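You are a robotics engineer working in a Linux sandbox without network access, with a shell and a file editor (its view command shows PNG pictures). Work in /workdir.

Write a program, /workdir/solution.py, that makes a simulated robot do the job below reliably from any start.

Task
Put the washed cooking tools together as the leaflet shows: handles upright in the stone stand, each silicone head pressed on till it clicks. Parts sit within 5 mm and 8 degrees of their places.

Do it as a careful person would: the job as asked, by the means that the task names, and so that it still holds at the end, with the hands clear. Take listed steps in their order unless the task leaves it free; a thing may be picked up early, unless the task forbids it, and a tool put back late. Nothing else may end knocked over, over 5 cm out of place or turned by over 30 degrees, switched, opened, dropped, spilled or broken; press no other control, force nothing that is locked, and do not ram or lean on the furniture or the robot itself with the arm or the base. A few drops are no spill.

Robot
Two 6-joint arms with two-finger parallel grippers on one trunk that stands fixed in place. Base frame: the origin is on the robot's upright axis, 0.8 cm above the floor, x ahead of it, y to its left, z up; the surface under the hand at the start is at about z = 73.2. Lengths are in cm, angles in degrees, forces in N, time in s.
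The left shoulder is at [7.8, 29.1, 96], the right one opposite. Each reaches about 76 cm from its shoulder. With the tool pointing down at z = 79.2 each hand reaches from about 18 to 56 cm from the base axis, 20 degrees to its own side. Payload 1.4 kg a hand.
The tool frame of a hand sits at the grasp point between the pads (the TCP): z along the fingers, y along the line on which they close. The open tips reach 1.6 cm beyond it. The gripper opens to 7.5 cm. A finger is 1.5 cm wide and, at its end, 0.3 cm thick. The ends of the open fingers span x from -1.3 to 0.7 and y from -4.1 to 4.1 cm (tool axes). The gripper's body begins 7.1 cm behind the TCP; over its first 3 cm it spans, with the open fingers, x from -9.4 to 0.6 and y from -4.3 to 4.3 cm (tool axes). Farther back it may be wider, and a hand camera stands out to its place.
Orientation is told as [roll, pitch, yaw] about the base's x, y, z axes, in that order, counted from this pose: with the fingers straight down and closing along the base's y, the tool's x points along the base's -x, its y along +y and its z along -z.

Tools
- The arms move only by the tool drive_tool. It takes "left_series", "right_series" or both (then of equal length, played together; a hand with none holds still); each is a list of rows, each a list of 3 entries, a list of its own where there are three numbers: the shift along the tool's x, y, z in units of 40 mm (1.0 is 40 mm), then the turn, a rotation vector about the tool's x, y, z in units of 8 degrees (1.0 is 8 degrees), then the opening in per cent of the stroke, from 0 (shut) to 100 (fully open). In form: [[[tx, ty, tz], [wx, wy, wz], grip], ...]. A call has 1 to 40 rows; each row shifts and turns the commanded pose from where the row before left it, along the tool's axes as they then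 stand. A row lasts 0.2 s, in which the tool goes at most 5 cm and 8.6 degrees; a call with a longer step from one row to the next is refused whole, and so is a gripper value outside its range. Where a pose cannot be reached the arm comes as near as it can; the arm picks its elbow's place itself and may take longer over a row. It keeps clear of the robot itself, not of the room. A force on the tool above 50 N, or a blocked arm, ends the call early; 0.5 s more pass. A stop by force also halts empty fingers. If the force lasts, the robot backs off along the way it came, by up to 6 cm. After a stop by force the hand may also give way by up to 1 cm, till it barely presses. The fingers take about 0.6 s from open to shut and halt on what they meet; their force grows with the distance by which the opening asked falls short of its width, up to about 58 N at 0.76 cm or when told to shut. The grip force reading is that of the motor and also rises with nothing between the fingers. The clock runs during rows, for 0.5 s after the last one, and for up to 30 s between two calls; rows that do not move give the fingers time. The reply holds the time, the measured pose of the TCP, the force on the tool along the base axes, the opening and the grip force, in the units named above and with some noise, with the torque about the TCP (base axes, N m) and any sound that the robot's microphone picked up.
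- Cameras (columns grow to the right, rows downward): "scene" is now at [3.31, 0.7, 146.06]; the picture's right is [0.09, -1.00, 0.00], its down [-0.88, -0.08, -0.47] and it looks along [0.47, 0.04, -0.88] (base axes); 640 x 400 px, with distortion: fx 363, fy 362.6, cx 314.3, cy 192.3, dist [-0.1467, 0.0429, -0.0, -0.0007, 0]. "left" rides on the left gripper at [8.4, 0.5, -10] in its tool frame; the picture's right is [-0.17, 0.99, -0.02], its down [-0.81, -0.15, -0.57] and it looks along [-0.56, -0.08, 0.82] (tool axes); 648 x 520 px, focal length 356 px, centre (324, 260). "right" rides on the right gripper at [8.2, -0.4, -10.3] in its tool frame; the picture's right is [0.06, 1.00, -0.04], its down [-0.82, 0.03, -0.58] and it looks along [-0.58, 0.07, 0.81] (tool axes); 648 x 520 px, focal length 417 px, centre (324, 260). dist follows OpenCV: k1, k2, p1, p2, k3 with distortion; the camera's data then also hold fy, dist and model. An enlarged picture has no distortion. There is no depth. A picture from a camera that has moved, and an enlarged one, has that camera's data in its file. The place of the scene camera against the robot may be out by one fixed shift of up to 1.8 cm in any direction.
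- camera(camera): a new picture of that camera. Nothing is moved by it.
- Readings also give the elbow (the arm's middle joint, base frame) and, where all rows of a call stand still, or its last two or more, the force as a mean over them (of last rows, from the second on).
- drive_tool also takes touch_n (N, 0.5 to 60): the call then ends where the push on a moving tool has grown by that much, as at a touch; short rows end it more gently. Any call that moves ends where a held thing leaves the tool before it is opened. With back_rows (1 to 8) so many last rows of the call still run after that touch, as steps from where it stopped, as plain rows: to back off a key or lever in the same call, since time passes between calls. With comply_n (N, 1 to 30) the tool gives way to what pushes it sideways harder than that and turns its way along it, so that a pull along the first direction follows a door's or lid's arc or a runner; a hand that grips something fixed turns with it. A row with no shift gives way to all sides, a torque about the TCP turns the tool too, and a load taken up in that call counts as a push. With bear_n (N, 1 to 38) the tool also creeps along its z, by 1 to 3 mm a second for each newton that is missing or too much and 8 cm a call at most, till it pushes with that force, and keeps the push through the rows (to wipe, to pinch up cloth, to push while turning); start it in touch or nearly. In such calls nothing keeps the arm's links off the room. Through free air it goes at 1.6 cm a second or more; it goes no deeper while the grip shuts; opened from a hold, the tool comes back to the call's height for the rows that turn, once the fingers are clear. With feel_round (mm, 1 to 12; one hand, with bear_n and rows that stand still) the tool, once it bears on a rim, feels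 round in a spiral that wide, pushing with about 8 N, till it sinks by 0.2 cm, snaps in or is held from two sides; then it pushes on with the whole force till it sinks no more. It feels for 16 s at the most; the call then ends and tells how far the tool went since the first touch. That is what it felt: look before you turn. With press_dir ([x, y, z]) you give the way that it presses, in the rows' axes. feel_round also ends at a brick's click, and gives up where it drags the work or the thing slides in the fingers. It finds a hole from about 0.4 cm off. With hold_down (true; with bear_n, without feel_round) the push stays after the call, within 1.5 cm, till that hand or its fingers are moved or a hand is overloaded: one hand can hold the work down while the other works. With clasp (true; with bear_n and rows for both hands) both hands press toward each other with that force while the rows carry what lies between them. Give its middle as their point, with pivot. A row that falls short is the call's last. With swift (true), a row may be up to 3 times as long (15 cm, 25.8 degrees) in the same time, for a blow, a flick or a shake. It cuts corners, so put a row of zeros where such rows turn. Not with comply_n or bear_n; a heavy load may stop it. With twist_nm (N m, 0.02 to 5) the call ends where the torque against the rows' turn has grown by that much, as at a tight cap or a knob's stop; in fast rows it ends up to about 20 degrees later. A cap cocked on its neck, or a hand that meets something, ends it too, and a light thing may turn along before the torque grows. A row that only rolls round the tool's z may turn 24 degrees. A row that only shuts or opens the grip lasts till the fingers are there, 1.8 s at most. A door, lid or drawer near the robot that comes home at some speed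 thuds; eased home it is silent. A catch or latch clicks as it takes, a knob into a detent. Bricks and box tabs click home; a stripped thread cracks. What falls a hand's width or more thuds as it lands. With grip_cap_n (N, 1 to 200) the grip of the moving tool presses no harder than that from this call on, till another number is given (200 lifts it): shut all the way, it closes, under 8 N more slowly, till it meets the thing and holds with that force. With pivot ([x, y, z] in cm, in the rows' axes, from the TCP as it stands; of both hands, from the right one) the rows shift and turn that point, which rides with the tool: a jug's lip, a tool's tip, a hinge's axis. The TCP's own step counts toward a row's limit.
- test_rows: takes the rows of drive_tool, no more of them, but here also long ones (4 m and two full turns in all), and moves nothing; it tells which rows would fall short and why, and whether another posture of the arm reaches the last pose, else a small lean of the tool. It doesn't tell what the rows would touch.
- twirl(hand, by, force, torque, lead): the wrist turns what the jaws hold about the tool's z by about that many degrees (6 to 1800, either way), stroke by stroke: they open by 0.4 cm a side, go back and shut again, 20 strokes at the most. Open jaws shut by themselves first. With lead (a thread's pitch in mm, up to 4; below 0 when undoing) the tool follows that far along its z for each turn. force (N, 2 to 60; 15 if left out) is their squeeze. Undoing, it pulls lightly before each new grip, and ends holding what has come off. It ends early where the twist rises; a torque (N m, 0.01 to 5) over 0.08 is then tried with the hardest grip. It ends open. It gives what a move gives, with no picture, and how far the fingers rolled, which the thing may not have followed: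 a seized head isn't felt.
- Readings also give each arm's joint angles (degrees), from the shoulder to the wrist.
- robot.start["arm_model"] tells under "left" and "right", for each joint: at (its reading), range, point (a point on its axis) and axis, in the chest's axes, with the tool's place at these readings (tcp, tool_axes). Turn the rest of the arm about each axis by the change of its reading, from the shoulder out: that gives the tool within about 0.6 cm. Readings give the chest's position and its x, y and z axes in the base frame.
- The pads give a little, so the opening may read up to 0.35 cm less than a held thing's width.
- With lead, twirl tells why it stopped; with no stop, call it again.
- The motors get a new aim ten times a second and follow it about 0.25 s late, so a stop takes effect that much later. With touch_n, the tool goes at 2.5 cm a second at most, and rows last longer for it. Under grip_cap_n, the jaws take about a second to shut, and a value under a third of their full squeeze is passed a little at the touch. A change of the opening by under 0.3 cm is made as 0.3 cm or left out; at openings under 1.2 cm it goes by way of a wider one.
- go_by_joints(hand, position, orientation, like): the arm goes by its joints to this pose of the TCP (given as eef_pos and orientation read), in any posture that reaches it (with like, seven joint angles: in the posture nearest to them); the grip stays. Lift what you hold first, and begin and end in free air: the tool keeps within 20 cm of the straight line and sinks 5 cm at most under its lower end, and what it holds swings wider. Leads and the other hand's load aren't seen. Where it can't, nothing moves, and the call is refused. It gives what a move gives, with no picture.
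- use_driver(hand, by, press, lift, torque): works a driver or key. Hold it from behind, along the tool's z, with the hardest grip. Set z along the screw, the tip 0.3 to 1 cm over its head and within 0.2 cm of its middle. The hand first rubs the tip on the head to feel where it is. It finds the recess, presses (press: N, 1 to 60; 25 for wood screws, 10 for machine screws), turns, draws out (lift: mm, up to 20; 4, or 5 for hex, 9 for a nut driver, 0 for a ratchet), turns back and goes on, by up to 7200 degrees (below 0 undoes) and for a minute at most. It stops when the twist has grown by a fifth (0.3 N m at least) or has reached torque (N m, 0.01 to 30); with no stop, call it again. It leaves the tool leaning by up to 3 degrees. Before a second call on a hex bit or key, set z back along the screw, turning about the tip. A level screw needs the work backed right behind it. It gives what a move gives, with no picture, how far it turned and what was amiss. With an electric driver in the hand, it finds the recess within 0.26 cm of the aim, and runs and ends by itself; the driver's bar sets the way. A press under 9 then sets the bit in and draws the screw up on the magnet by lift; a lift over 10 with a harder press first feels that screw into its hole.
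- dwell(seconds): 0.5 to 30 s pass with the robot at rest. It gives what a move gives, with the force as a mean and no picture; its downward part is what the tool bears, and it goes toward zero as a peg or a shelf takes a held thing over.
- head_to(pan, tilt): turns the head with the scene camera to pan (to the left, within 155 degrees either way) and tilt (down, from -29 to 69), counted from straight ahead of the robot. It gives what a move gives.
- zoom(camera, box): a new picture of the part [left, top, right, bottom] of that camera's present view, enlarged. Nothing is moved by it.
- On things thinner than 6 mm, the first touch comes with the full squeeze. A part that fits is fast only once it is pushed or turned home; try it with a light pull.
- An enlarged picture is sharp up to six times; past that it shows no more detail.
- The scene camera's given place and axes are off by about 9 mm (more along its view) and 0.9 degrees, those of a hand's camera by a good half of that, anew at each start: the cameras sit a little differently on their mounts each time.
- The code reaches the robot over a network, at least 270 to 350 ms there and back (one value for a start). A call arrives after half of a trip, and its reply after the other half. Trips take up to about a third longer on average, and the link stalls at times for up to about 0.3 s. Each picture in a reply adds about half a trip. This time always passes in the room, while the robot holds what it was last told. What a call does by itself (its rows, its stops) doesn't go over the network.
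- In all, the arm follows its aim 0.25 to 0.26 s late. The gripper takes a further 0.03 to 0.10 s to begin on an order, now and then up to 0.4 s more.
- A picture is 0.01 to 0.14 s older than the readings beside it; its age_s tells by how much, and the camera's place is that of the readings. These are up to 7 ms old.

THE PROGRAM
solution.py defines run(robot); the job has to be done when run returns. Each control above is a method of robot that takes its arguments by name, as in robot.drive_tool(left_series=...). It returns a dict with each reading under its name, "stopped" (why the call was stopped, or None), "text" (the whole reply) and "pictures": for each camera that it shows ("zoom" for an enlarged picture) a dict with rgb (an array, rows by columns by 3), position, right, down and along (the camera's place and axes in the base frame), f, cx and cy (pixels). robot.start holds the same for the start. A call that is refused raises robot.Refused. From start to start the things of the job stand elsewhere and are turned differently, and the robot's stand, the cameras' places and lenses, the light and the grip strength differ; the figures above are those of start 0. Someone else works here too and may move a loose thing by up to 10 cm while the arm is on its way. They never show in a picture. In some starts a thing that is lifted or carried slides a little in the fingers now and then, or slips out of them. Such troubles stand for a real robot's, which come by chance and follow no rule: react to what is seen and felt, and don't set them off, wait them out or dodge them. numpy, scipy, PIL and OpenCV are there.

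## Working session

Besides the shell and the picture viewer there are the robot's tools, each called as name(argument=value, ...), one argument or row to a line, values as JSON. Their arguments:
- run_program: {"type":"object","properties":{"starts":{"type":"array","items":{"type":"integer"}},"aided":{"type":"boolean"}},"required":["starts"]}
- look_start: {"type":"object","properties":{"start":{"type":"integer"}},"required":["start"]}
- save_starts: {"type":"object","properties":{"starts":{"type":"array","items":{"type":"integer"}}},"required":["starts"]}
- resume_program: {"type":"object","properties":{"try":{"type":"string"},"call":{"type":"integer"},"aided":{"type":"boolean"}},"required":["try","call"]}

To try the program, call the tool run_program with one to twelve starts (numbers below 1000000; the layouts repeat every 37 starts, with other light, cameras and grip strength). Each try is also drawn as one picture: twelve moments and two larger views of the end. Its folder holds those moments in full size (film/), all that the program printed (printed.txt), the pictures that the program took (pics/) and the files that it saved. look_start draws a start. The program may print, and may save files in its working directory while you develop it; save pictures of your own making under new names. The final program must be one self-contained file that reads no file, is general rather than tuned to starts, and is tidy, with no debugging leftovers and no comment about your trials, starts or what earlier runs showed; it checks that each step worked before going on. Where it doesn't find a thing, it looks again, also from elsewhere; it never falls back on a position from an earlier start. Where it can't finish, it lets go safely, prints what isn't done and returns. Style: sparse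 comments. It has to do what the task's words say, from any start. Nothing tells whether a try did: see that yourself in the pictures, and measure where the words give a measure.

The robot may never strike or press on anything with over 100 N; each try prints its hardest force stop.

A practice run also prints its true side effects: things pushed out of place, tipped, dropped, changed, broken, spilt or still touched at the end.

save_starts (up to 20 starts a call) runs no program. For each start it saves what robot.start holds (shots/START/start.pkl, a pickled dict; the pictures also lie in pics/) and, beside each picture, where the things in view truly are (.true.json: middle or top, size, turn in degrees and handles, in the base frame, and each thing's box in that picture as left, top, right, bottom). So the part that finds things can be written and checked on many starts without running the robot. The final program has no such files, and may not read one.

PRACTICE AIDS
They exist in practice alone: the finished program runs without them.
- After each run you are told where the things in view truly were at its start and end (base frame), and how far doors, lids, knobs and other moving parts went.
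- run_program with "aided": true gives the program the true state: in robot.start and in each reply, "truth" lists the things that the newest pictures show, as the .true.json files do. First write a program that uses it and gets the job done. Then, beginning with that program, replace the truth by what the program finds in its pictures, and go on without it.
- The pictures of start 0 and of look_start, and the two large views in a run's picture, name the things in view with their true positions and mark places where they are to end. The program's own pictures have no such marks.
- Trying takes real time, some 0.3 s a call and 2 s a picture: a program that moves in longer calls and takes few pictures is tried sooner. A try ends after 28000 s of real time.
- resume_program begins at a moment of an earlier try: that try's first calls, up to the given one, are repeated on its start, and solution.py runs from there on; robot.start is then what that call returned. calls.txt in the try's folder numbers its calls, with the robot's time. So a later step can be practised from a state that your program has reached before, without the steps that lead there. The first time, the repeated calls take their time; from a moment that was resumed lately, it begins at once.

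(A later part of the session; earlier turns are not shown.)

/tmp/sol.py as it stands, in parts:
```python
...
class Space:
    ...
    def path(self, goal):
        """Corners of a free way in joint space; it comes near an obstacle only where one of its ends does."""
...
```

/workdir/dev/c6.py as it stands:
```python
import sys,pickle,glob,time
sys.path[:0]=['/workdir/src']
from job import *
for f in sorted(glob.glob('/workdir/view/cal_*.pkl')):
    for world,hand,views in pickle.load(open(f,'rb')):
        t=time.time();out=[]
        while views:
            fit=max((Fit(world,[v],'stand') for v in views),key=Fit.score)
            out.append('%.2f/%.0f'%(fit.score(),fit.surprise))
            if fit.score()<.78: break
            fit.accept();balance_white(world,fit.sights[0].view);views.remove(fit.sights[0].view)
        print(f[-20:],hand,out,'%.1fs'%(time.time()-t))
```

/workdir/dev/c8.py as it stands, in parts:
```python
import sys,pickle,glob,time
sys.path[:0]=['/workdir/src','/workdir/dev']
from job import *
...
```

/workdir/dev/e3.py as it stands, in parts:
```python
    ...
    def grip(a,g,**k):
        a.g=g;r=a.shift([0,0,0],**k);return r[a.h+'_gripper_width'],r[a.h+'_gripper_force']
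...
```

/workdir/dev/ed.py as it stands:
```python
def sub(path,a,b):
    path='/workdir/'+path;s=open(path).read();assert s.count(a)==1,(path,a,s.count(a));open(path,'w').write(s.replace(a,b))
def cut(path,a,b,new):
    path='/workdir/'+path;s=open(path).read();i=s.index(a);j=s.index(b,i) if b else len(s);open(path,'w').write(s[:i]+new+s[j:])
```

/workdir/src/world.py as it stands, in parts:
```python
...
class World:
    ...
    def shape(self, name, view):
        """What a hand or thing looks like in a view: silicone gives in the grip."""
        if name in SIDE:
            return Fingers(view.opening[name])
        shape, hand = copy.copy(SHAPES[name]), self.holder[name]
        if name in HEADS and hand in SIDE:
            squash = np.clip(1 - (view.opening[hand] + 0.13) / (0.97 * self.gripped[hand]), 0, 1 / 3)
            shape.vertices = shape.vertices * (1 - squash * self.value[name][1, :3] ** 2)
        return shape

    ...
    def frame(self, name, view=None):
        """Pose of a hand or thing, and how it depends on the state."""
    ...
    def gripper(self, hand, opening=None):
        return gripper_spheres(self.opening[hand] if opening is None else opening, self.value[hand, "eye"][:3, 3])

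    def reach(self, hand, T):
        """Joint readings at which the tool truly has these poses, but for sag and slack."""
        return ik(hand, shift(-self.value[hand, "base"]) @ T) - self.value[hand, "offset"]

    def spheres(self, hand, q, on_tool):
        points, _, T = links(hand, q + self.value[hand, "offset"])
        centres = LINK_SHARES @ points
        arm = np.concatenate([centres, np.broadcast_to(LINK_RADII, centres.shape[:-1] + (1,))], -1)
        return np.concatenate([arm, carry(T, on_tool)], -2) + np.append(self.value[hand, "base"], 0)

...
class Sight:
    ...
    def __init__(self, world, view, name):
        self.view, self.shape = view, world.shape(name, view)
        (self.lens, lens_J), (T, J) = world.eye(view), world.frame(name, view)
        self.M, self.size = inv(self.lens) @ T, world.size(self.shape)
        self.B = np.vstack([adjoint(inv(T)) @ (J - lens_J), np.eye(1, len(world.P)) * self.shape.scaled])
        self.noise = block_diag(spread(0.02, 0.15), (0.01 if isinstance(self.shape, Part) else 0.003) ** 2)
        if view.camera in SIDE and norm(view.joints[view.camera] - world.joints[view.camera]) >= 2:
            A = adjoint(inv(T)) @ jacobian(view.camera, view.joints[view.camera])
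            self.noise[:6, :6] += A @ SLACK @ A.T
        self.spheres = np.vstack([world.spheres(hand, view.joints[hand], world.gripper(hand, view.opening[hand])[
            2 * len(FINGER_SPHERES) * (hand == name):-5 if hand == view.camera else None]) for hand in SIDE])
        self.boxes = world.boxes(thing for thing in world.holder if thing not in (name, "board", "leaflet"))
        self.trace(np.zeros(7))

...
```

```bash
cd /workdir && cat > /tmp/e.py <<'EOF'
import sys; sys.path.insert(0,'/workdir/dev')
from ed import *
sub('src/world.py','''        """What a hand or thing looks like in a view: silicone gives in the grip."""''','''        """What a hand or thing looks like in a view: all heads but the brush are flattened by the grip."""''')
sub('src/world.py','''        if name in HEADS and hand in SIDE:
            squash''','''        if name in HEADS and name != "blue" and hand in SIDE:
            squash''')
sub('src/world.py','''        self.spheres = np.vstack([world.spheres(hand, view.joints[hand], world.gripper(hand, view.opening[hand])[
''','''        joints = {hand: world.reach(hand, world.frame(hand, view)[0]) for hand in SIDE}
        self.spheres = np.vstack([world.spheres(hand, joints[hand], world.gripper(hand, view.opening[hand])[
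''')
EOF
python /tmp/e.py; export OMP_NUM_THREADS=1; python dev/c8.py 029_start116 648 670 724; python dev/c6.py; sh dev/snap.sh 030; rm view/hold_029_start11[1-5].pkl
```

```text
648 [np.float64(0.8310973269852757), np.float64(1.0), np.float64(0.8588224493017759)] {'left': 7.46, 'right': 3.45} {'left': np.float64(0.9792599446208465), 'right': np.float64(3.9567492403805202)} 0.9476057581596677
670 [np.float64(0.9559468258875797), np.float64(0.7931505913304746)] {'left': 7.46, 'right': 3.45} {'left': np.float64(0.9792599446208465), 'right': np.float64(3.9567492403805202)} 0.9475408802811075
724 [np.float64(0.7258960819244384)] {'left': 7.46, 'right': 2.41} {'left': np.float64(0.9792599446208465), 'right': np.float64(2.543032598933806)} 0.9471441328056138
/cal_026_start80.pkl left ['0.97/13', '0.99/4', '0.99/6', '0.93/1', '0.93/1'] 0.7s
/cal_026_start80.pkl right ['0.99/5', '1.00/2', '1.00/1', '1.00/1', '1.00/2'] 0.7s
/cal_026_start81.pkl left ['0.98/10', '0.99/2', '0.99/5', '0.99/2', '0.97/4'] 0.6s
/cal_026_start81.pkl right ['1.00/1', '1.00/1', '0.99/3', '0.95/2', '0.95/2'] 0.6s
cal_029_start117.pkl left ['0.98/9', '0.99/3', '0.99/3', '1.00/2', '0.77/2'] 0.6s
cal_029_start117.pkl right ['0.99/5', '1.00/1', '1.00/1', '1.00/0', '1.00/1'] 0.6s
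cal_029_start118.pkl left ['0.98/12', '0.99/3', '0.99/3', '0.99/1', '0.99/2'] 0.6s
cal_029_start118.pkl right ['0.99/3', '1.00/1', '1.00/1', '0.99/2', '0.98/5'] 0.6s
```

View /workdir/view/a.png

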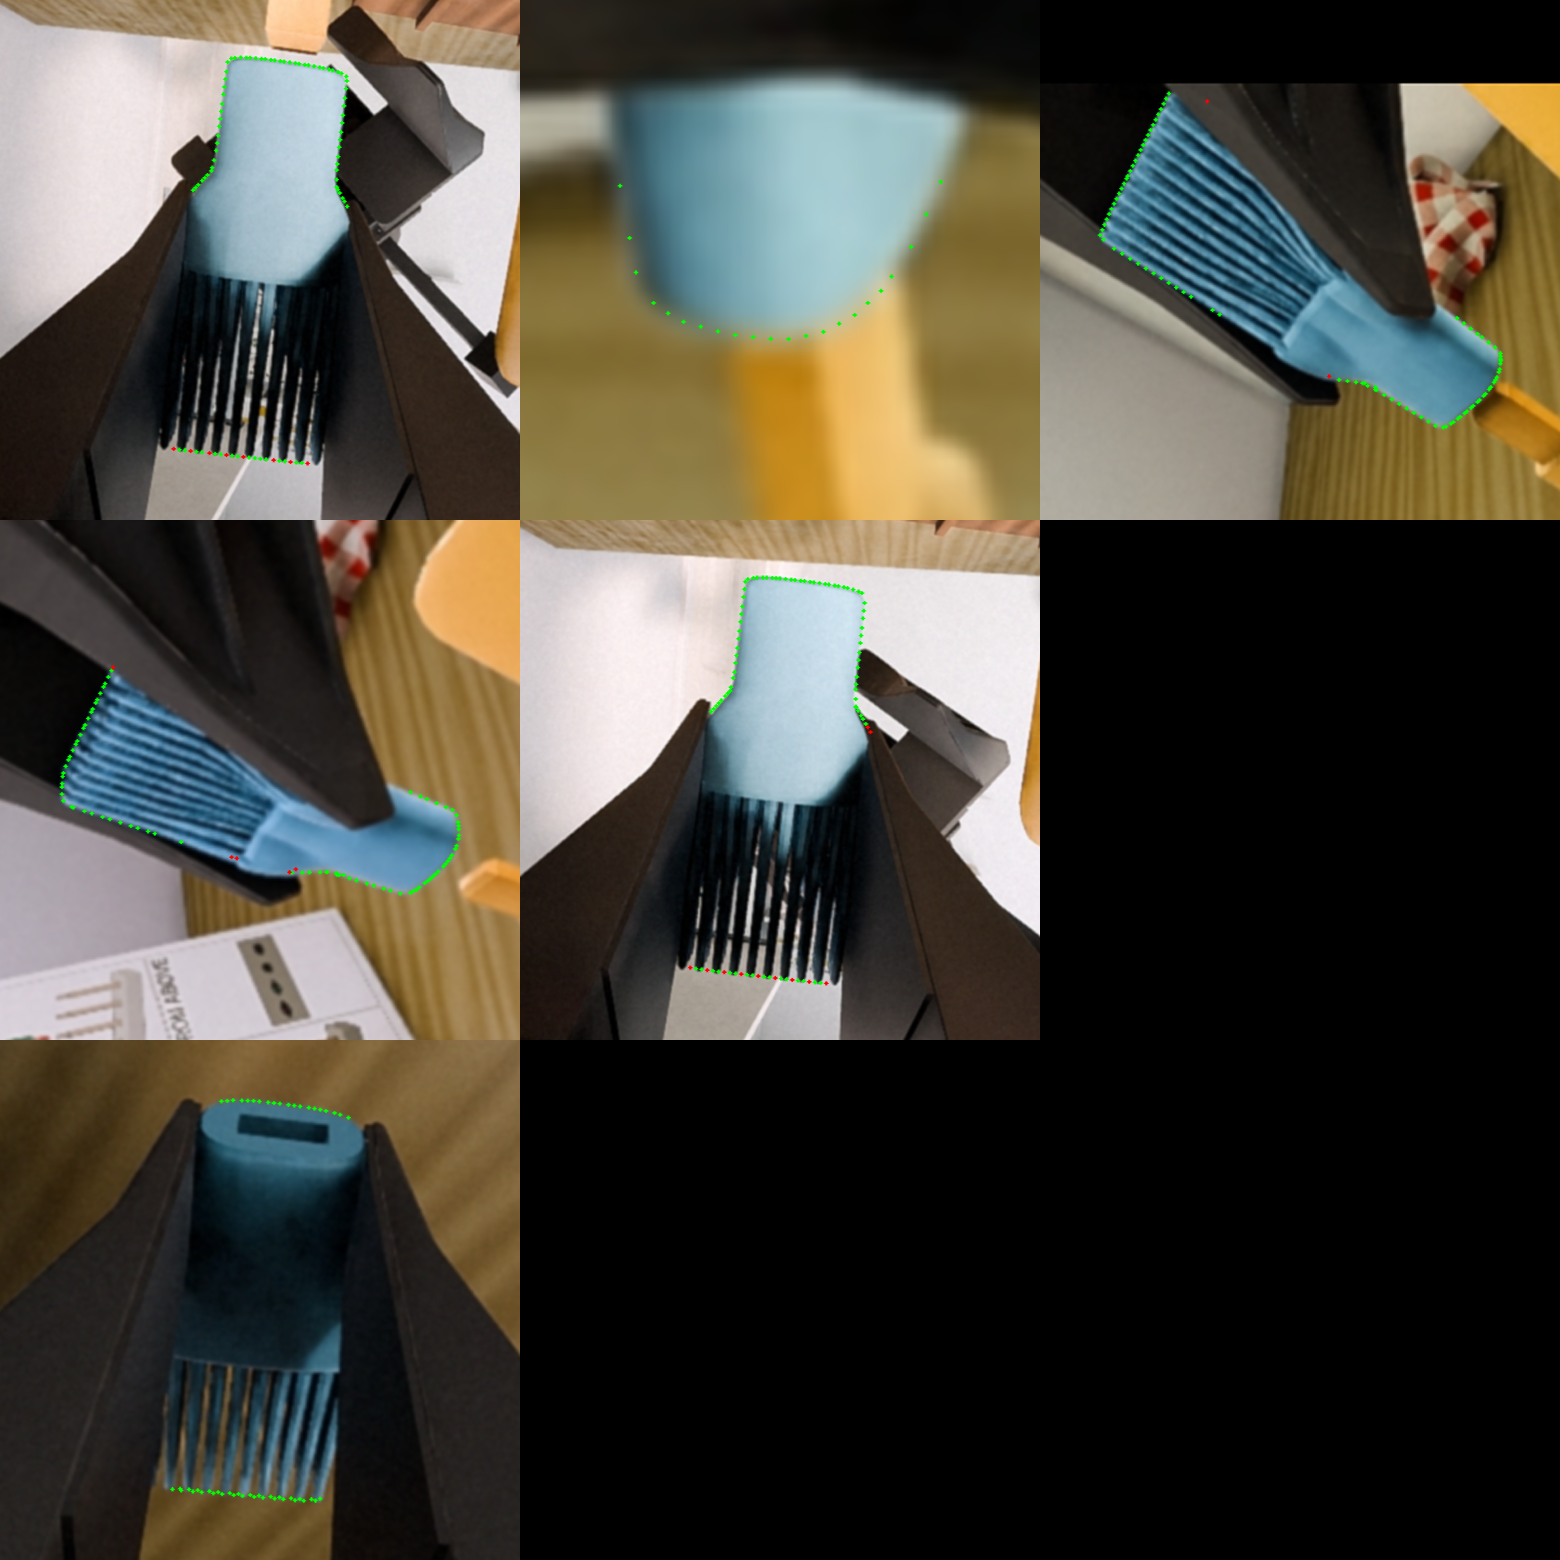

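run_program(
  starts=[118,116,121,122,123,124,125,126,127,128,129,130],
)

```text
start 118: the program ran to its end; ended at 1079 s after 723 calls; force stops 0; side effects: none; picture: runs/030_start118/film.png
truly, at the start (base frame, cm): stone utensil stand middle [45.3, -2.0, 76.6], turned 24.0 degrees; beech handle middle [46.0, 46.0, 77.5], turned -109.0 degrees; beech handle middle [44.8, 40.7, 77.5], turned 74.0 degrees; beech handle middle [46.1, 34.7, 77.5], turned 64.0 degrees; beech handle middle [41.6, 29.5, 77.5], turned 60.0 degrees; pink spatula head middle [36.6, -35.5, 80.5], turned 55.0 degrees; green turner head middle [33.7, -26.1, 80.5], turned -113.0 degrees; yellow scraper head middle [41.9, -25.4, 76.3], turned -143.0 degrees; blue brush head middle [26.9, -36.1, 76.5], turned -126.0 degrees; pegged drying board middle [36.0, -31.8, 76.0], turned -113.0 degrees; ribbed drying board middle [44.5, 38.0, 75.8], turned -106.0 degrees
truly, at the end (base frame, cm): stone utensil stand middle [45.3, -2.0, 76.6], turned 24.0 degrees; beech handle middle [48.4, -0.6, 84.4], turned -158.0 degrees; beech handle middle [35.8, -6.2, 84.4], turned -157.0 degrees; beech handle middle [54.7, 2.2, 84.4], turned -156.0 degrees; beech handle middle [42.1, -3.4, 84.4], turned -157.0 degrees; pink spatula head middle [54.7, 2.2, 95.4], turned 23.0 degrees; green turner head middle [48.5, -0.6, 95.5], turned -159.0 degrees; yellow scraper head middle [42.1, -3.4, 95.4], turned -158.0 degrees; blue brush head middle [35.8, -6.2, 94.9], turned -157.0 degrees; pegged drying board middle [36.1, -31.7, 76.0], turned -113.0 degrees; ribbed drying board middle [44.5, 38.0, 75.8], turned -106.0 degrees; checked napkin middle [62.3, -57.6, 76.7],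 its own corners [[69.4, -56.4, 75.6], [64.9, -64.9, 74.7], [55.7, -56.8, 74.7], [64.8, -46.7, 75.0]], 17% lying open
All four tools are put together.
calls 723 pics 255 robot 1076.4 real 1555 cpu 94

start 116: the program ran to its end; ended at 1014 s after 697 calls; force stops 0; side effects: none; picture: runs/030_start116/film.png
truly, at the start (base frame, cm): stone utensil stand middle [43.9, 14.2, 75.8], turned 171.0 degrees; beech handle middle [46.3, 56.3, 76.5], turned -96.0 degrees; beech handle middle [41.7, 52.8, 76.4], turned -105.0 degrees; beech handle middle [43.7, 47.0, 76.5], turned -99.0 degrees; beech handle middle [43.5, 41.2, 76.5], turned -92.0 degrees; pink spatula head middle [52.8, -18.2, 79.6], turned 89.0 degrees; green turner head middle [42.8, -11.3, 79.6], turned -93.0 degrees; yellow scraper head middle [47.5, -11.2, 75.5], turned -39.0 degrees; blue brush head middle [37.4, -16.6, 75.1], turned 99.0 degrees; pegged drying board middle [46.9, -15.8, 75.1], turned -93.0 degrees; ribbed drying board middle [44.6, 50.2, 74.9], turned -101.0 degrees
truly, at the end (base frame, cm): stone utensil stand middle [43.9, 14.2, 75.8], turned 171.0 degrees; beech handle middle [33.8, 15.7, 83.4], turned -8.0 degrees; beech handle middle [54.1, 12.7, 83.5], turned 171.0 degrees; beech handle middle [47.3, 13.7, 83.4], turned 173.0 degrees; beech handle middle [40.5, 14.6, 83.4], turned 171.0 degrees; pink spatula head middle [33.8, 15.7, 94.3], turned 172.0 degrees; green turner head middle [40.5, 14.6, 94.4], turned -9.0 degrees; yellow scraper head middle [47.3, 13.6, 94.3], turned 173.0 degrees; blue brush head middle [54.2, 13.0, 93.8], turned 171.0 degrees; ribbed drying board middle [44.6, 50.2, 74.9], turned -101.0 degrees; pegged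 drying board middle [46.9, -15.8, 75.1], turned -93.0 degrees
Setback: stopped in row 5 (left hand): the held thing left the tool
All four tools are put together.
calls 697 pics 259 robot 1012.3 real 1450 cpu 96

start 121: the program ran to its end; ended at 1264 s after 813 calls; force stops 0; side effects: none; picture: runs/030_start121/film.png
truly, at the start (base frame, cm): stone utensil stand middle [36.8, -12.4, 76.5], turned -78.0 degrees; beech handle middle [45.8, 32.5, 77.2], turned -115.0 degrees; beech handle middle [44.7, 26.6, 77.2], turned -118.0 degrees; beech handle middle [42.4, 20.5, 77.2], turned -96.0 degrees; beech handle middle [41.6, 16.6, 77.2], turned -93.0 degrees; pink spatula head middle [40.9, -44.0, 80.5], turned 90.0 degrees; green turner head middle [34.3, -35.3, 80.6], turned -92.0 degrees; yellow scraper head middle [48.9, -41.9, 75.9], turned 86.0 degrees; blue brush head middle [28.5, -31.5, 75.7], turned 4.0 degrees; ribbed drying board middle [43.5, 24.0, 75.5], turned -107.0 degrees; pegged drying board middle [38.7, -40.0, 75.8], turned -92.0 degrees
truly, at the end (base frame, cm): stone utensil stand middle [36.8, -12.4, 76.5], turned -78.0 degrees; beech handle middle [39.1, -23.0, 84.6], turned -78.0 degrees; beech handle middle [34.4, -1.8, 84.6], turned -79.0 degrees; beech handle middle [36.0, -8.9, 84.6], turned 102.0 degrees; beech handle middle [37.5, -15.9, 84.6], turned -80.0 degrees; pink spatula head middle [39.1, -23.0, 96.2], turned 101.0 degrees; green turner head middle [37.5, -15.9, 96.2], turned -80.0 degrees; yellow scraper head middle [36.0, -8.9, 96.1], turned 100.0 degrees; blue brush head middle [34.4, -1.8, 95.6], turned 101.0 degrees; pegged drying board middle [38.7, -40.0, 75.8], turned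 -92.0 degrees; ribbed drying board middle [43.5, 24.0, 75.5], turned -107.0 degrees
Setback: the right arm falls short
Setback: blue has slid in the fingers
All four tools are put together.
calls 813 pics 287 robot 1261.4 real 1949 cpu 183

start 122: the program ran to its end; ended at 1483 s after 911 calls; force stops 0; side effects: none; picture: runs/030_start122/film.png
truly, at the start (base frame, cm): stone utensil stand middle [52.0, -14.2, 75.2], turned 15.0 degrees; beech handle middle [58.8, 33.7, 75.7], turned 111.0 degrees; beech handle middle [58.5, 27.6, 75.8], turned -91.0 degrees; beech handle middle [58.6, 23.0, 75.8], turned 92.0 degrees; beech handle middle [60.3, 16.7, 75.7], turned 85.0 degrees; pink spatula head middle [56.0, -41.7, 79.1], turned 101.0 degrees; green turner head middle [47.4, -31.4, 79.2], turned -86.0 degrees; yellow scraper head middle [51.8, -41.4, 74.8], turned 17.0 degrees; blue brush head middle [45.6, -44.4, 75.0], turned 1.0 degrees; pegged drying board middle [52.1, -35.5, 74.5], turned -86.0 degrees; ribbed drying board middle [59.0, 25.2, 74.2], turned -88.0 degrees
truly, at the end (base frame, cm): stone utensil stand middle [52.0, -14.2, 75.2], turned 15.0 degrees; beech handle middle [55.4, -13.4, 83.1], turned -166.0 degrees; beech handle middle [48.5, -15.1, 83.1], turned -166.0 degrees; beech handle middle [41.8, -16.8, 83.1], turned 14.0 degrees; beech handle middle [62.2, -11.5, 83.1], turned 15.0 degrees; pink spatula head middle [62.2, -11.5, 94.3], turned -166.0 degrees; green turner head middle [55.4, -13.4, 94.5], turned -167.0 degrees; yellow scraper head middle [48.5, -15.1, 94.3], turned -167.0 degrees; blue brush head middle [41.8, -16.9, 93.8], turned -167.0 degrees; pegged drying board middle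 [52.1, -35.5, 74.5], turned -86.0 degrees; ribbed drying board middle [59.0, 25.2, 74.2], turned -88.0 degrees
Setback: handle 3 has slid in the fingers
Setback: handle 3 has slid in the fingers
Setback: handle 3 has slid in the fingers
Setback: handle 3 is laid down, to be taken up afresh
All four tools are put together.
calls 911 pics 351 robot 1481.0 real 2080 cpu 165

start 123: the program ran to its end; ended at 1154 s after 754 calls; force stops 0; side effects: none; picture: runs/030_start123/film.png
truly, at the start (base frame, cm): stone utensil stand middle [54.2, 11.7, 75.9], turned -55.0 degrees; beech handle middle [49.6, 51.9, 76.4], turned -89.0 degrees; beech handle middle [48.4, 48.2, 76.4], turned -91.0 degrees; beech handle middle [46.5, 43.1, 76.4], turned -81.0 degrees; beech handle middle [50.8, 37.2, 76.4], turned -88.0 degrees; pink spatula head middle [56.7, -21.3, 80.2], turned 108.0 degrees; green turner head middle [47.3, -14.6, 80.3], turned -84.0 degrees; yellow scraper head middle [50.9, -13.3, 75.6], turned -13.0 degrees; blue brush head middle [45.5, -9.0, 75.4], turned -17.0 degrees; ribbed drying board middle [49.2, 45.8, 74.8], turned -83.0 degrees; pegged drying board middle [52.5, -18.9, 75.2], turned -84.0 degrees
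truly, at the end (base frame, cm): stone utensil stand middle [54.2, 11.7, 75.9], turned -55.0 degrees; beech handle middle [56.3, 8.6, 84.5], turned 125.0 degrees; beech handle middle [51.9, 14.8, 84.5], turned 125.0 degrees; beech handle middle [60.8, 2.4, 84.5], turned 124.0 degrees; beech handle middle [47.5, 21.0, 84.5], turned 125.0 degrees; pink spatula head middle [47.5, 21.0, 96.8], turned 124.0 degrees; green turner head middle [51.9, 14.8, 96.8], turned -53.0 degrees; yellow scraper head middle [56.3, 8.6, 96.7], turned -55.0 degrees; blue brush head middle [60.8, 2.3, 96.2], turned -56.0 degrees; ribbed drying board middle [49.2, 45.8, 74.8], turned -83.0 degrees; pegged drying board middle [52.5, -18.9, 75.2], turned -84.0 degrees
All four tools are put together.
calls 754 pics 264 robot 1151.8 real 1661 cpu 94

start 124: the program ran to its end; ended at 1130 s after 738 calls; force stops 0; side effects: none; picture: runs/030_start124/film.png
truly, at the start (base frame, cm): stone utensil stand middle [47.7, -7.6, 76.4], turned -34.0 degrees; beech handle middle [46.5, 34.1, 77.2], turned -87.0 degrees; beech handle middle [47.6, 30.7, 77.2], turned -87.0 degrees; beech handle middle [48.8, 25.3, 77.2], turned -81.0 degrees; beech handle middle [47.5, 20.3, 77.2], turned -86.0 degrees; pink spatula head middle [54.4, -41.2, 80.4], turned 101.0 degrees; green turner head middle [44.7, -32.3, 80.5], turned -78.0 degrees; yellow scraper head middle [59.4, -37.6, 76.1], turned 49.0 degrees; blue brush head middle [42.3, -44.0, 76.2], turned -31.0 degrees; ribbed drying board middle [48.1, 28.3, 75.5], turned -87.0 degrees; pegged drying board middle [50.0, -35.7, 75.7], turned -78.0 degrees
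truly, at the end (base frame, cm): stone utensil stand middle [47.7, -7.6, 76.4], turned -34.0 degrees; beech handle middle [50.7, -9.6, 84.5], turned 146.0 degrees; beech handle middle [56.5, -13.5, 84.5], turned 146.0 degrees; beech handle middle [38.7, -1.7, 84.5], turned 146.0 degrees; beech handle middle [44.7, -5.6, 84.5], turned -36.0 degrees; pink spatula head middle [56.5, -13.5, 95.9], turned 147.0 degrees; green turner head middle [50.7, -9.6, 95.9], turned -34.0 degrees; yellow scraper head middle [44.7, -5.6, 95.8], turned 145.0 degrees; blue brush head middle [38.8, -1.8, 95.3], turned 146.0 degrees; pegged drying board middle [50.2, -35.7, 75.7], turned -79.0 degrees; ribbed drying board middle [48.1, 28.3, 75.5], turned -87.0 degrees
All four tools are put together.
calls 738 pics 255 robot 1127.2 real 1621 cpu 98

start 125: the program ran to its end; ended at 1071 s after 657 calls; force stops 0; side effects: none; picture: runs/030_start125/film.png
truly, at the start (base frame, cm): stone utensil stand middle [50.8, 7.2, 76.7], turned 146.0 degrees; beech handle middle [39.4, 52.1, 77.3], turned -42.0 degrees; beech handle middle [42.6, 47.5, 77.3], turned -51.0 degrees; beech handle middle [44.8, 44.4, 77.3], turned -46.0 degrees; beech handle middle [47.7, 39.4, 77.3], turned -48.0 degrees; pink spatula head middle [53.9, -21.0, 80.9], turned 98.0 degrees; green turner head middle [44.6, -13.0, 81.0], turned -80.0 degrees; yellow scraper head middle [41.6, -22.1, 76.3], turned -38.0 degrees; blue brush head middle [49.2, -11.7, 76.5], turned -169.0 degrees; pegged drying board middle [50.1, -16.9, 76.0], turned -80.0 degrees; ribbed drying board middle [44.3, 46.0, 75.6], turned -51.0 degrees
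truly, at the end (base frame, cm): stone utensil stand middle [50.8, 7.2, 76.7], turned 146.0 degrees; beech handle middle [47.6, 9.3, 85.3], turned -34.0 degrees; beech handle middle [60.2, 0.8, 85.3], turned 145.0 degrees; beech handle middle [53.9, 5.1, 85.3], turned -35.0 degrees; beech handle middle [41.4, 13.6, 85.3], turned -35.0 degrees; pink spatula head middle [41.4, 13.6, 97.4], turned 145.0 degrees; green turner head middle [47.6, 9.4, 97.5], turned -34.0 degrees; yellow scraper head middle [53.9, 5.1, 97.3], turned 145.0 degrees; blue brush head middle [60.2, 0.8, 96.9], turned 145.0 degrees; ribbed drying board middle [44.3, 46.0, 75.6], turned -51.0 degrees; pegged drying board middle [50.2, -16.9, 76.0], turned -80.0 degrees
All four tools are put together.
calls 657 pics 243 robot 1068.6 real 1615 cpu 97

start 126: the program ran to its end; ended at 999 s after 665 calls; force stops 0; side effects: none; picture: runs/030_start126/film.png
truly, at the start (base frame, cm): stone utensil stand middle [40.6, 6.0, 75.3], turned 88.0 degrees; beech handle middle [39.0, 46.3, 76.0], turned -75.0 degrees; beech handle middle [39.7, 40.9, 76.0], turned -72.0 degrees; beech handle middle [40.4, 36.0, 76.0], turned -76.0 degrees; beech handle middle [41.8, 31.9, 76.0], turned -68.0 degrees; pink spatula head middle [45.8, -26.1, 79.4], turned 97.0 degrees; green turner head middle [38.2, -16.4, 79.4], turned -91.0 degrees; yellow scraper head middle [50.1, -27.7, 75.0], turned -53.0 degrees; blue brush head middle [37.2, -31.2, 74.8], turned 80.0 degrees; pegged drying board middle [42.6, -21.1, 74.6], turned -91.0 degrees; ribbed drying board middle [40.8, 38.8, 74.3], turned -72.0 degrees
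truly, at the end (base frame, cm): stone utensil stand middle [40.6, 6.0, 75.3], turned 88.0 degrees; beech handle middle [40.7, 9.6, 83.5], turned -91.0 degrees; beech handle middle [40.3, -5.0, 83.5], turned 89.0 degrees; beech handle middle [40.9, 16.9, 83.5], turned -91.0 degrees; beech handle middle [40.4, 2.3, 83.5], turned -92.0 degrees; pink spatula head middle [40.3, -5.0, 95.1], turned 89.0 degrees; green turner head middle [40.4, 2.4, 95.2], turned -92.0 degrees; yellow scraper head middle [40.7, 9.6, 95.1], turned 89.0 degrees; blue brush head middle [40.8, 16.9, 94.6], turned 90.0 degrees; ribbed drying board middle [40.8, 38.8, 74.3], turned -72.0 degrees; pegged drying board middle [42.8, -21.2, 74.6], turned -91.0 degrees
Setback: the left arm does not reach
All four tools are put together.
calls 665 pics 232 robot 996.5 real 1467 cpu 92

start 127: the program ran to its end; ended at 958 s after 639 calls; force stops 0; side effects: none; picture: runs/030_start127/film.png
truly, at the start (base frame, cm): stone utensil stand middle [47.3, 4.5, 76.1], turned -42.0 degrees; beech handle middle [51.8, 45.7, 77.0], turned -86.0 degrees; beech handle middle [50.1, 40.1, 77.0], turned -100.0 degrees; beech handle middle [48.4, 35.5, 77.0], turned -105.0 degrees; beech handle middle [48.0, 30.3, 77.0], turned -98.0 degrees; pink spatula head middle [48.4, -24.4, 80.2], turned 96.0 degrees; green turner head middle [38.3, -16.3, 80.3], turned -84.0 degrees; yellow scraper head middle [40.9, -29.9, 75.8], turned 84.0 degrees; blue brush head middle [33.2, -17.0, 75.8], turned 35.0 degrees; pegged drying board middle [43.4, -20.4, 75.4], turned -84.0 degrees; ribbed drying board middle [50.0, 38.0, 75.2], turned -103.0 degrees
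truly, at the end (base frame, cm): stone utensil stand middle [47.3, 4.5, 76.1], turned -42.0 degrees; beech handle middle [50.0, 2.1, 84.4], turned -40.0 degrees; beech handle middle [39.1, 11.8, 84.4], turned -41.0 degrees; beech handle middle [44.5, 6.9, 84.4], turned -42.0 degrees; beech handle middle [55.5, -2.8, 84.4], turned 138.0 degrees; pink spatula head middle [39.1, 11.8, 96.1], turned 139.0 degrees; green turner head middle [44.5, 6.9, 96.2], turned -41.0 degrees; yellow scraper head middle [50.0, 2.1, 96.1], turned 141.0 degrees; blue brush head middle [55.5, -2.8, 95.5], turned 138.0 degrees; ribbed drying board middle [50.0, 38.0, 75.2], turned -103.0 degrees; pegged drying board middle [42.9, -20.2, 75.4], turned -85.0 degrees
All four tools are put together.
calls 639 pics 229 robot 955.4 real 1463 cpu 85

start 128: the program ran to its end; ended at 946 s after 614 calls; force stops 0; side effects: none; picture: runs/030_start128/film.png
truly, at the start (base frame, cm): stone utensil stand middle [42.1, 2.8, 76.8], turned -30.0 degrees; beech handle middle [44.4, 43.3, 77.3], turned -69.0 degrees; beech handle middle [46.8, 36.9, 77.3], turned -77.0 degrees; beech handle middle [48.5, 32.3, 77.3], turned -69.0 degrees; beech handle middle [51.2, 27.0, 77.3], turned -66.0 degrees; pink spatula head middle [52.9, -25.7, 81.0], turned 112.0 degrees; green turner head middle [39.3, -22.0, 81.0], turned -64.0 degrees; yellow scraper head middle [44.4, -24.1, 76.5], turned 108.0 degrees; blue brush head middle [44.1, -17.4, 76.6], turned 175.0 degrees; pegged drying board middle [45.6, -24.3, 76.1], turned -64.0 degrees; ribbed drying board middle [48.1, 34.8, 75.7], turned -69.0 degrees
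truly, at the end (base frame, cm): stone utensil stand middle [42.1, 2.8, 76.8], turned -30.0 degrees; beech handle middle [51.7, -2.8, 85.2], turned -30.0 degrees; beech handle middle [32.4, 8.4, 85.2], turned -30.0 degrees; beech handle middle [45.4, 0.9, 85.2], turned 151.0 degrees; beech handle middle [38.8, 4.7, 85.2], turned 150.0 degrees; pink spatula head middle [32.4, 8.4, 97.1], turned 150.0 degrees; green turner head middle [38.8, 4.7, 97.2], turned -29.0 degrees; yellow scraper head middle [45.4, 0.9, 97.1], turned 151.0 degrees; blue brush head middle [51.8, -2.8, 96.6], turned 150.0 degrees; ribbed drying board middle [48.1, 34.8, 75.7], turned -69.0 degrees; pegged drying board middle [45.6, -24.2, 76.1], turned -64.0 degrees
All four tools are put together.
calls 614 pics 228 robot 943.9 real 1401 cpu 88

start 129: the program ran to its end; ended at 971 s after 647 calls; force stops 0; side effects: none; picture: runs/030_start129/film.png
truly, at the start (base frame, cm): stone utensil stand middle [43.1, -7.1, 76.8], turned 44.0 degrees; beech handle middle [51.3, 40.1, 77.5], turned -139.0 degrees; beech handle middle [48.8, 35.6, 77.5], turned -126.0 degrees; beech handle middle [45.4, 31.2, 77.5], turned -137.0 degrees; beech handle middle [41.7, 25.7, 77.5], turned -128.0 degrees; pink spatula head middle [48.5, -35.6, 80.6], turned 89.0 degrees; green turner head middle [41.2, -25.1, 80.6], turned -92.0 degrees; yellow scraper head middle [53.3, -35.9, 76.4], turned 120.0 degrees; blue brush head middle [37.6, -39.5, 76.4], turned 34.0 degrees; ribbed drying board middle [46.6, 33.0, 75.9], turned -127.0 degrees; pegged drying board middle [45.3, -29.5, 76.1], turned -92.0 degrees
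truly, at the end (base frame, cm): stone utensil stand middle [43.1, -7.1, 76.8], turned 44.0 degrees; beech handle middle [35.8, -14.2, 84.4], turned -135.0 degrees; beech handle middle [40.7, -9.5, 84.4], turned -136.0 degrees; beech handle middle [45.5, -4.8, 84.4], turned -136.0 degrees; beech handle middle [50.4, 0.0, 84.4], turned -136.0 degrees; pink spatula head middle [50.4, 0.0, 95.3], turned -137.0 degrees; green turner head middle [45.5, -4.7, 95.3], turned -137.0 degrees; yellow scraper head middle [40.7, -9.5, 95.2], turned -136.0 degrees; blue brush head middle [35.7, -14.2, 94.8], turned 44.0 degrees; ribbed drying board middle [46.6, 33.0, 75.9], turned -127.0 degrees; pegged drying board middle [45.7, -29.9, 76.1], turned -91.0 degrees
All four tools are put together.
calls 647 pics 237 robot 968.1 real 1425 cpu 89

start 130: the program ran to its end; ended at 1010 s after 710 calls; force stops 0; side effects: none; picture: runs/030_start130/film.png
truly, at the start (base frame, cm): stone utensil stand middle [43.3, 0.2, 76.1], turned 13.0 degrees; beech handle middle [42.8, 49.4, 77.0], turned -108.0 degrees; beech handle middle [40.0, 45.0, 77.0], turned -111.0 degrees; beech handle middle [39.0, 41.1, 77.0], turned -114.0 degrees; beech handle middle [35.9, 35.8, 77.0], turned -118.0 degrees; pink spatula head middle [42.5, -31.6, 79.8], turned 125.0 degrees; green turner head middle [33.4, -25.4, 79.9], turned -69.0 degrees; yellow scraper head middle [43.8, -23.6, 75.8], turned 119.0 degrees; blue brush head middle [31.7, -31.4, 76.0], turned -91.0 degrees; pegged drying board middle [38.8, -27.8, 75.4], turned -69.0 degrees; ribbed drying board middle [39.6, 42.8, 75.3], turned -111.0 degrees; leaflet middle [74.5, -4.8, 87.4], turned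 -87.0 degrees
truly, at the end (base frame, cm): stone utensil stand middle [43.3, 0.2, 76.1], turned 13.0 degrees; beech handle middle [33.5, -2.0, 83.6], turned -167.0 degrees; beech handle middle [46.6, 0.9, 83.6], turned -170.0 degrees; beech handle middle [53.1, 2.5, 83.6], turned -169.0 degrees; beech handle middle [40.1, -0.5, 83.6], turned -167.0 degrees; pink spatula head middle [33.5, -2.0, 94.4], turned -167.0 degrees; green turner head middle [40.1, -0.5, 94.4], turned 13.0 degrees; yellow scraper head middle [46.6, 0.9, 94.3], turned -170.0 degrees; blue brush head middle [53.1, 2.5, 93.9], turned -170.0 degrees; ribbed drying board middle [39.6, 42.8, 75.3], turned -111.0 degrees; pegged drying board middle [38.8, -27.8, 75.4], turned -69.0 degrees
All four tools are put together.
calls 710 pics 243 robot 1008.0 real 1506 cpu 91
```

```bash
cd /workdir && for r in 122 121 126 116; do echo == $r; grep -n "TROUBLE" runs/030_start$r/trace.txt | cut -c1-150; done; grep -E "TAKE|PICK|TROUBLE|PUT_DOWN|HOLD|ENTER|SEARCH" runs/030_start122/trace.txt | sed 's/  */ /g' | awk '$1<420' | cut -c1-120 | tail -75
```

```text
== 122
510: 360   629 TROUBLE handle 3 has slid in the fingers
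587: 394   684 TROUBLE handle 3 has slid in the fingers
671: 430   750 TROUBLE handle 3 has slid in the fingers
705: 454   792 TROUBLE handle 3 is laid down, to be taken up afresh
== 121
756: 545   876 TROUBLE the right arm falls short
1043: 721  1138 TROUBLE blue has slid in the fingers
== 126
811: 576   883 TROUBLE the left arm does not reach
== 116
296: 211   362 TROUBLE stopped in row 5 (left hand): the held thing left the tool
 48 129 PICK handle 2
 51 155 TAKE left handle 2 w6.0/60u
 67 175 HOLD [ 0.02 -0.02 0.17] [-0.3 0. 0.6]
 69 182 TAKE right handle 2 t14.6/45d
 73 188 HOLD [ 0.07 -0. 0.26] [-0.3 -0.4 0.1]
 78 193 HOLD [-0.07 -0. 0.43] [ 0.1 -0.4 -0.3]
 91 209 HOLD [-0.19 0.08 -0.29] [-1.5 -0.2 -1.6]
 91 209 ENTER handle 2
 98 226 HOLD [-0.02 0.06 -0.54] [-0.5 0.3 -1. ]
 107 235 HOLD [ 0.08 0.04 -0.59] [-0.8 -0.2 -1.3]
 123 252 HOLD [ 0.12 0.04 -0.66] [-0.6 -0.4 -1. ]
 130 261 PICK handle 4
 134 279 TAKE left handle 4 w8.8/75u
 151 302 HOLD [-0.07 -0.02 -0.21] [-0.5 -1.9 0.3]
 153 308 TAKE right handle 4 t14.6/30d
 157 312 HOLD [-0.04 -0.01 -0.2 ] [ 0. -2.2 -0. ]
 162 317 HOLD [-0.04 -0.01 -0.16] [ 0.1 -2.2 -0. ]
 174 332 HOLD [0.03 0.02 0.02] [-0.2 -0.1 -0.5]
 174 332 ENTER handle 4
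 181 346 HOLD [ 0.04 0.03 -0.09] [0.3 0.1 0.2]
 186 351 HOLD [ 0.12 0.03 -0.23] [0.4 0. 0.4]
 197 362 HOLD [ 0.18 0.02 -0.26] [ 0.4 -0.2 0.3]
 204 371 PICK handle 1
 208 391 TAKE left handle 1 w3.5/90d
 225 413 HOLD [ 0.12 -0.02 -0.01] [-0.1 0.8 0.2]
 227 420 TAKE right handle 1 t14.6/30d
 231 424 HOLD [ 0.17 -0.05 0.04] [-2.8 0.1 0.3]
 236 429 HOLD [ 0.18 -0.07 0.02] [-3.7 0.2 0.5]
 248 444 HOLD [-0.07 0. -0.09] [-0.9 0.2 -2.3]
 248 444 ENTER handle 1
 255 459 HOLD [ 0.09 -0.02 -0.12] [0.7 0.2 0.5]
 261 465 HOLD [-0.01 -0. -0.17] [ 0.9 -0.3 1.1]
 273 477 HOLD [-0.15 0. -0.42] [ 0.8 -0.4 0.9]
 287 495 PICK handle 3
 291 518 TAKE left handle 3 w14.1/90u
 307 538 HOLD [-0.04 -0.02 0.21] [ 0.7 -0. -0.5]
 310 547 TAKE right handle 3 w6.0/30u
 314 551 HOLD [ 0.18 -0.01 0.37] [ 0.2 1.7 -0. ]
 319 557 HOLD [ 0.11 -0.01 0.42] [ 0.2 1.8 -0.1]
 330 571 HOLD [0.11 0.02 0.04] [-0.7 0. 0.8]
 330 571 ENTER handle 3
 337 592 HOLD [0.17 0.01 0.01] [-0.7 0.1 1.3]
 341 597 HOLD [0.14 0.01 0.07] [-0.1 0.1 0.3]
 351 607 SEARCH_HAND handle 3
 360 629 TROUBLE handle 3 has slid in the fingers
 366 638 ENTER handle 3
 373 656 HOLD [-1.74 0.26 -1.17] [ 0.2 26.8 1.1]
 377 660 HOLD [-2.13 0.22 -0.84] [ 0.5 24.8 0.8]
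 383 666 HOLD [-1.67 0.15 -0.44] [ 0.4 18.3 0.8]
 389 673 SEARCH_HAND handle 3
 394 684 TROUBLE handle 3 has slid in the fingers
 400 694 ENTER handle 3
 407 713 HOLD [0.12 0.08 0.08] [-1.9 -0.1 2.8]
 411 718 HOLD [0.13 0.03 0.09] [-0.7 0.1 1.2]
```

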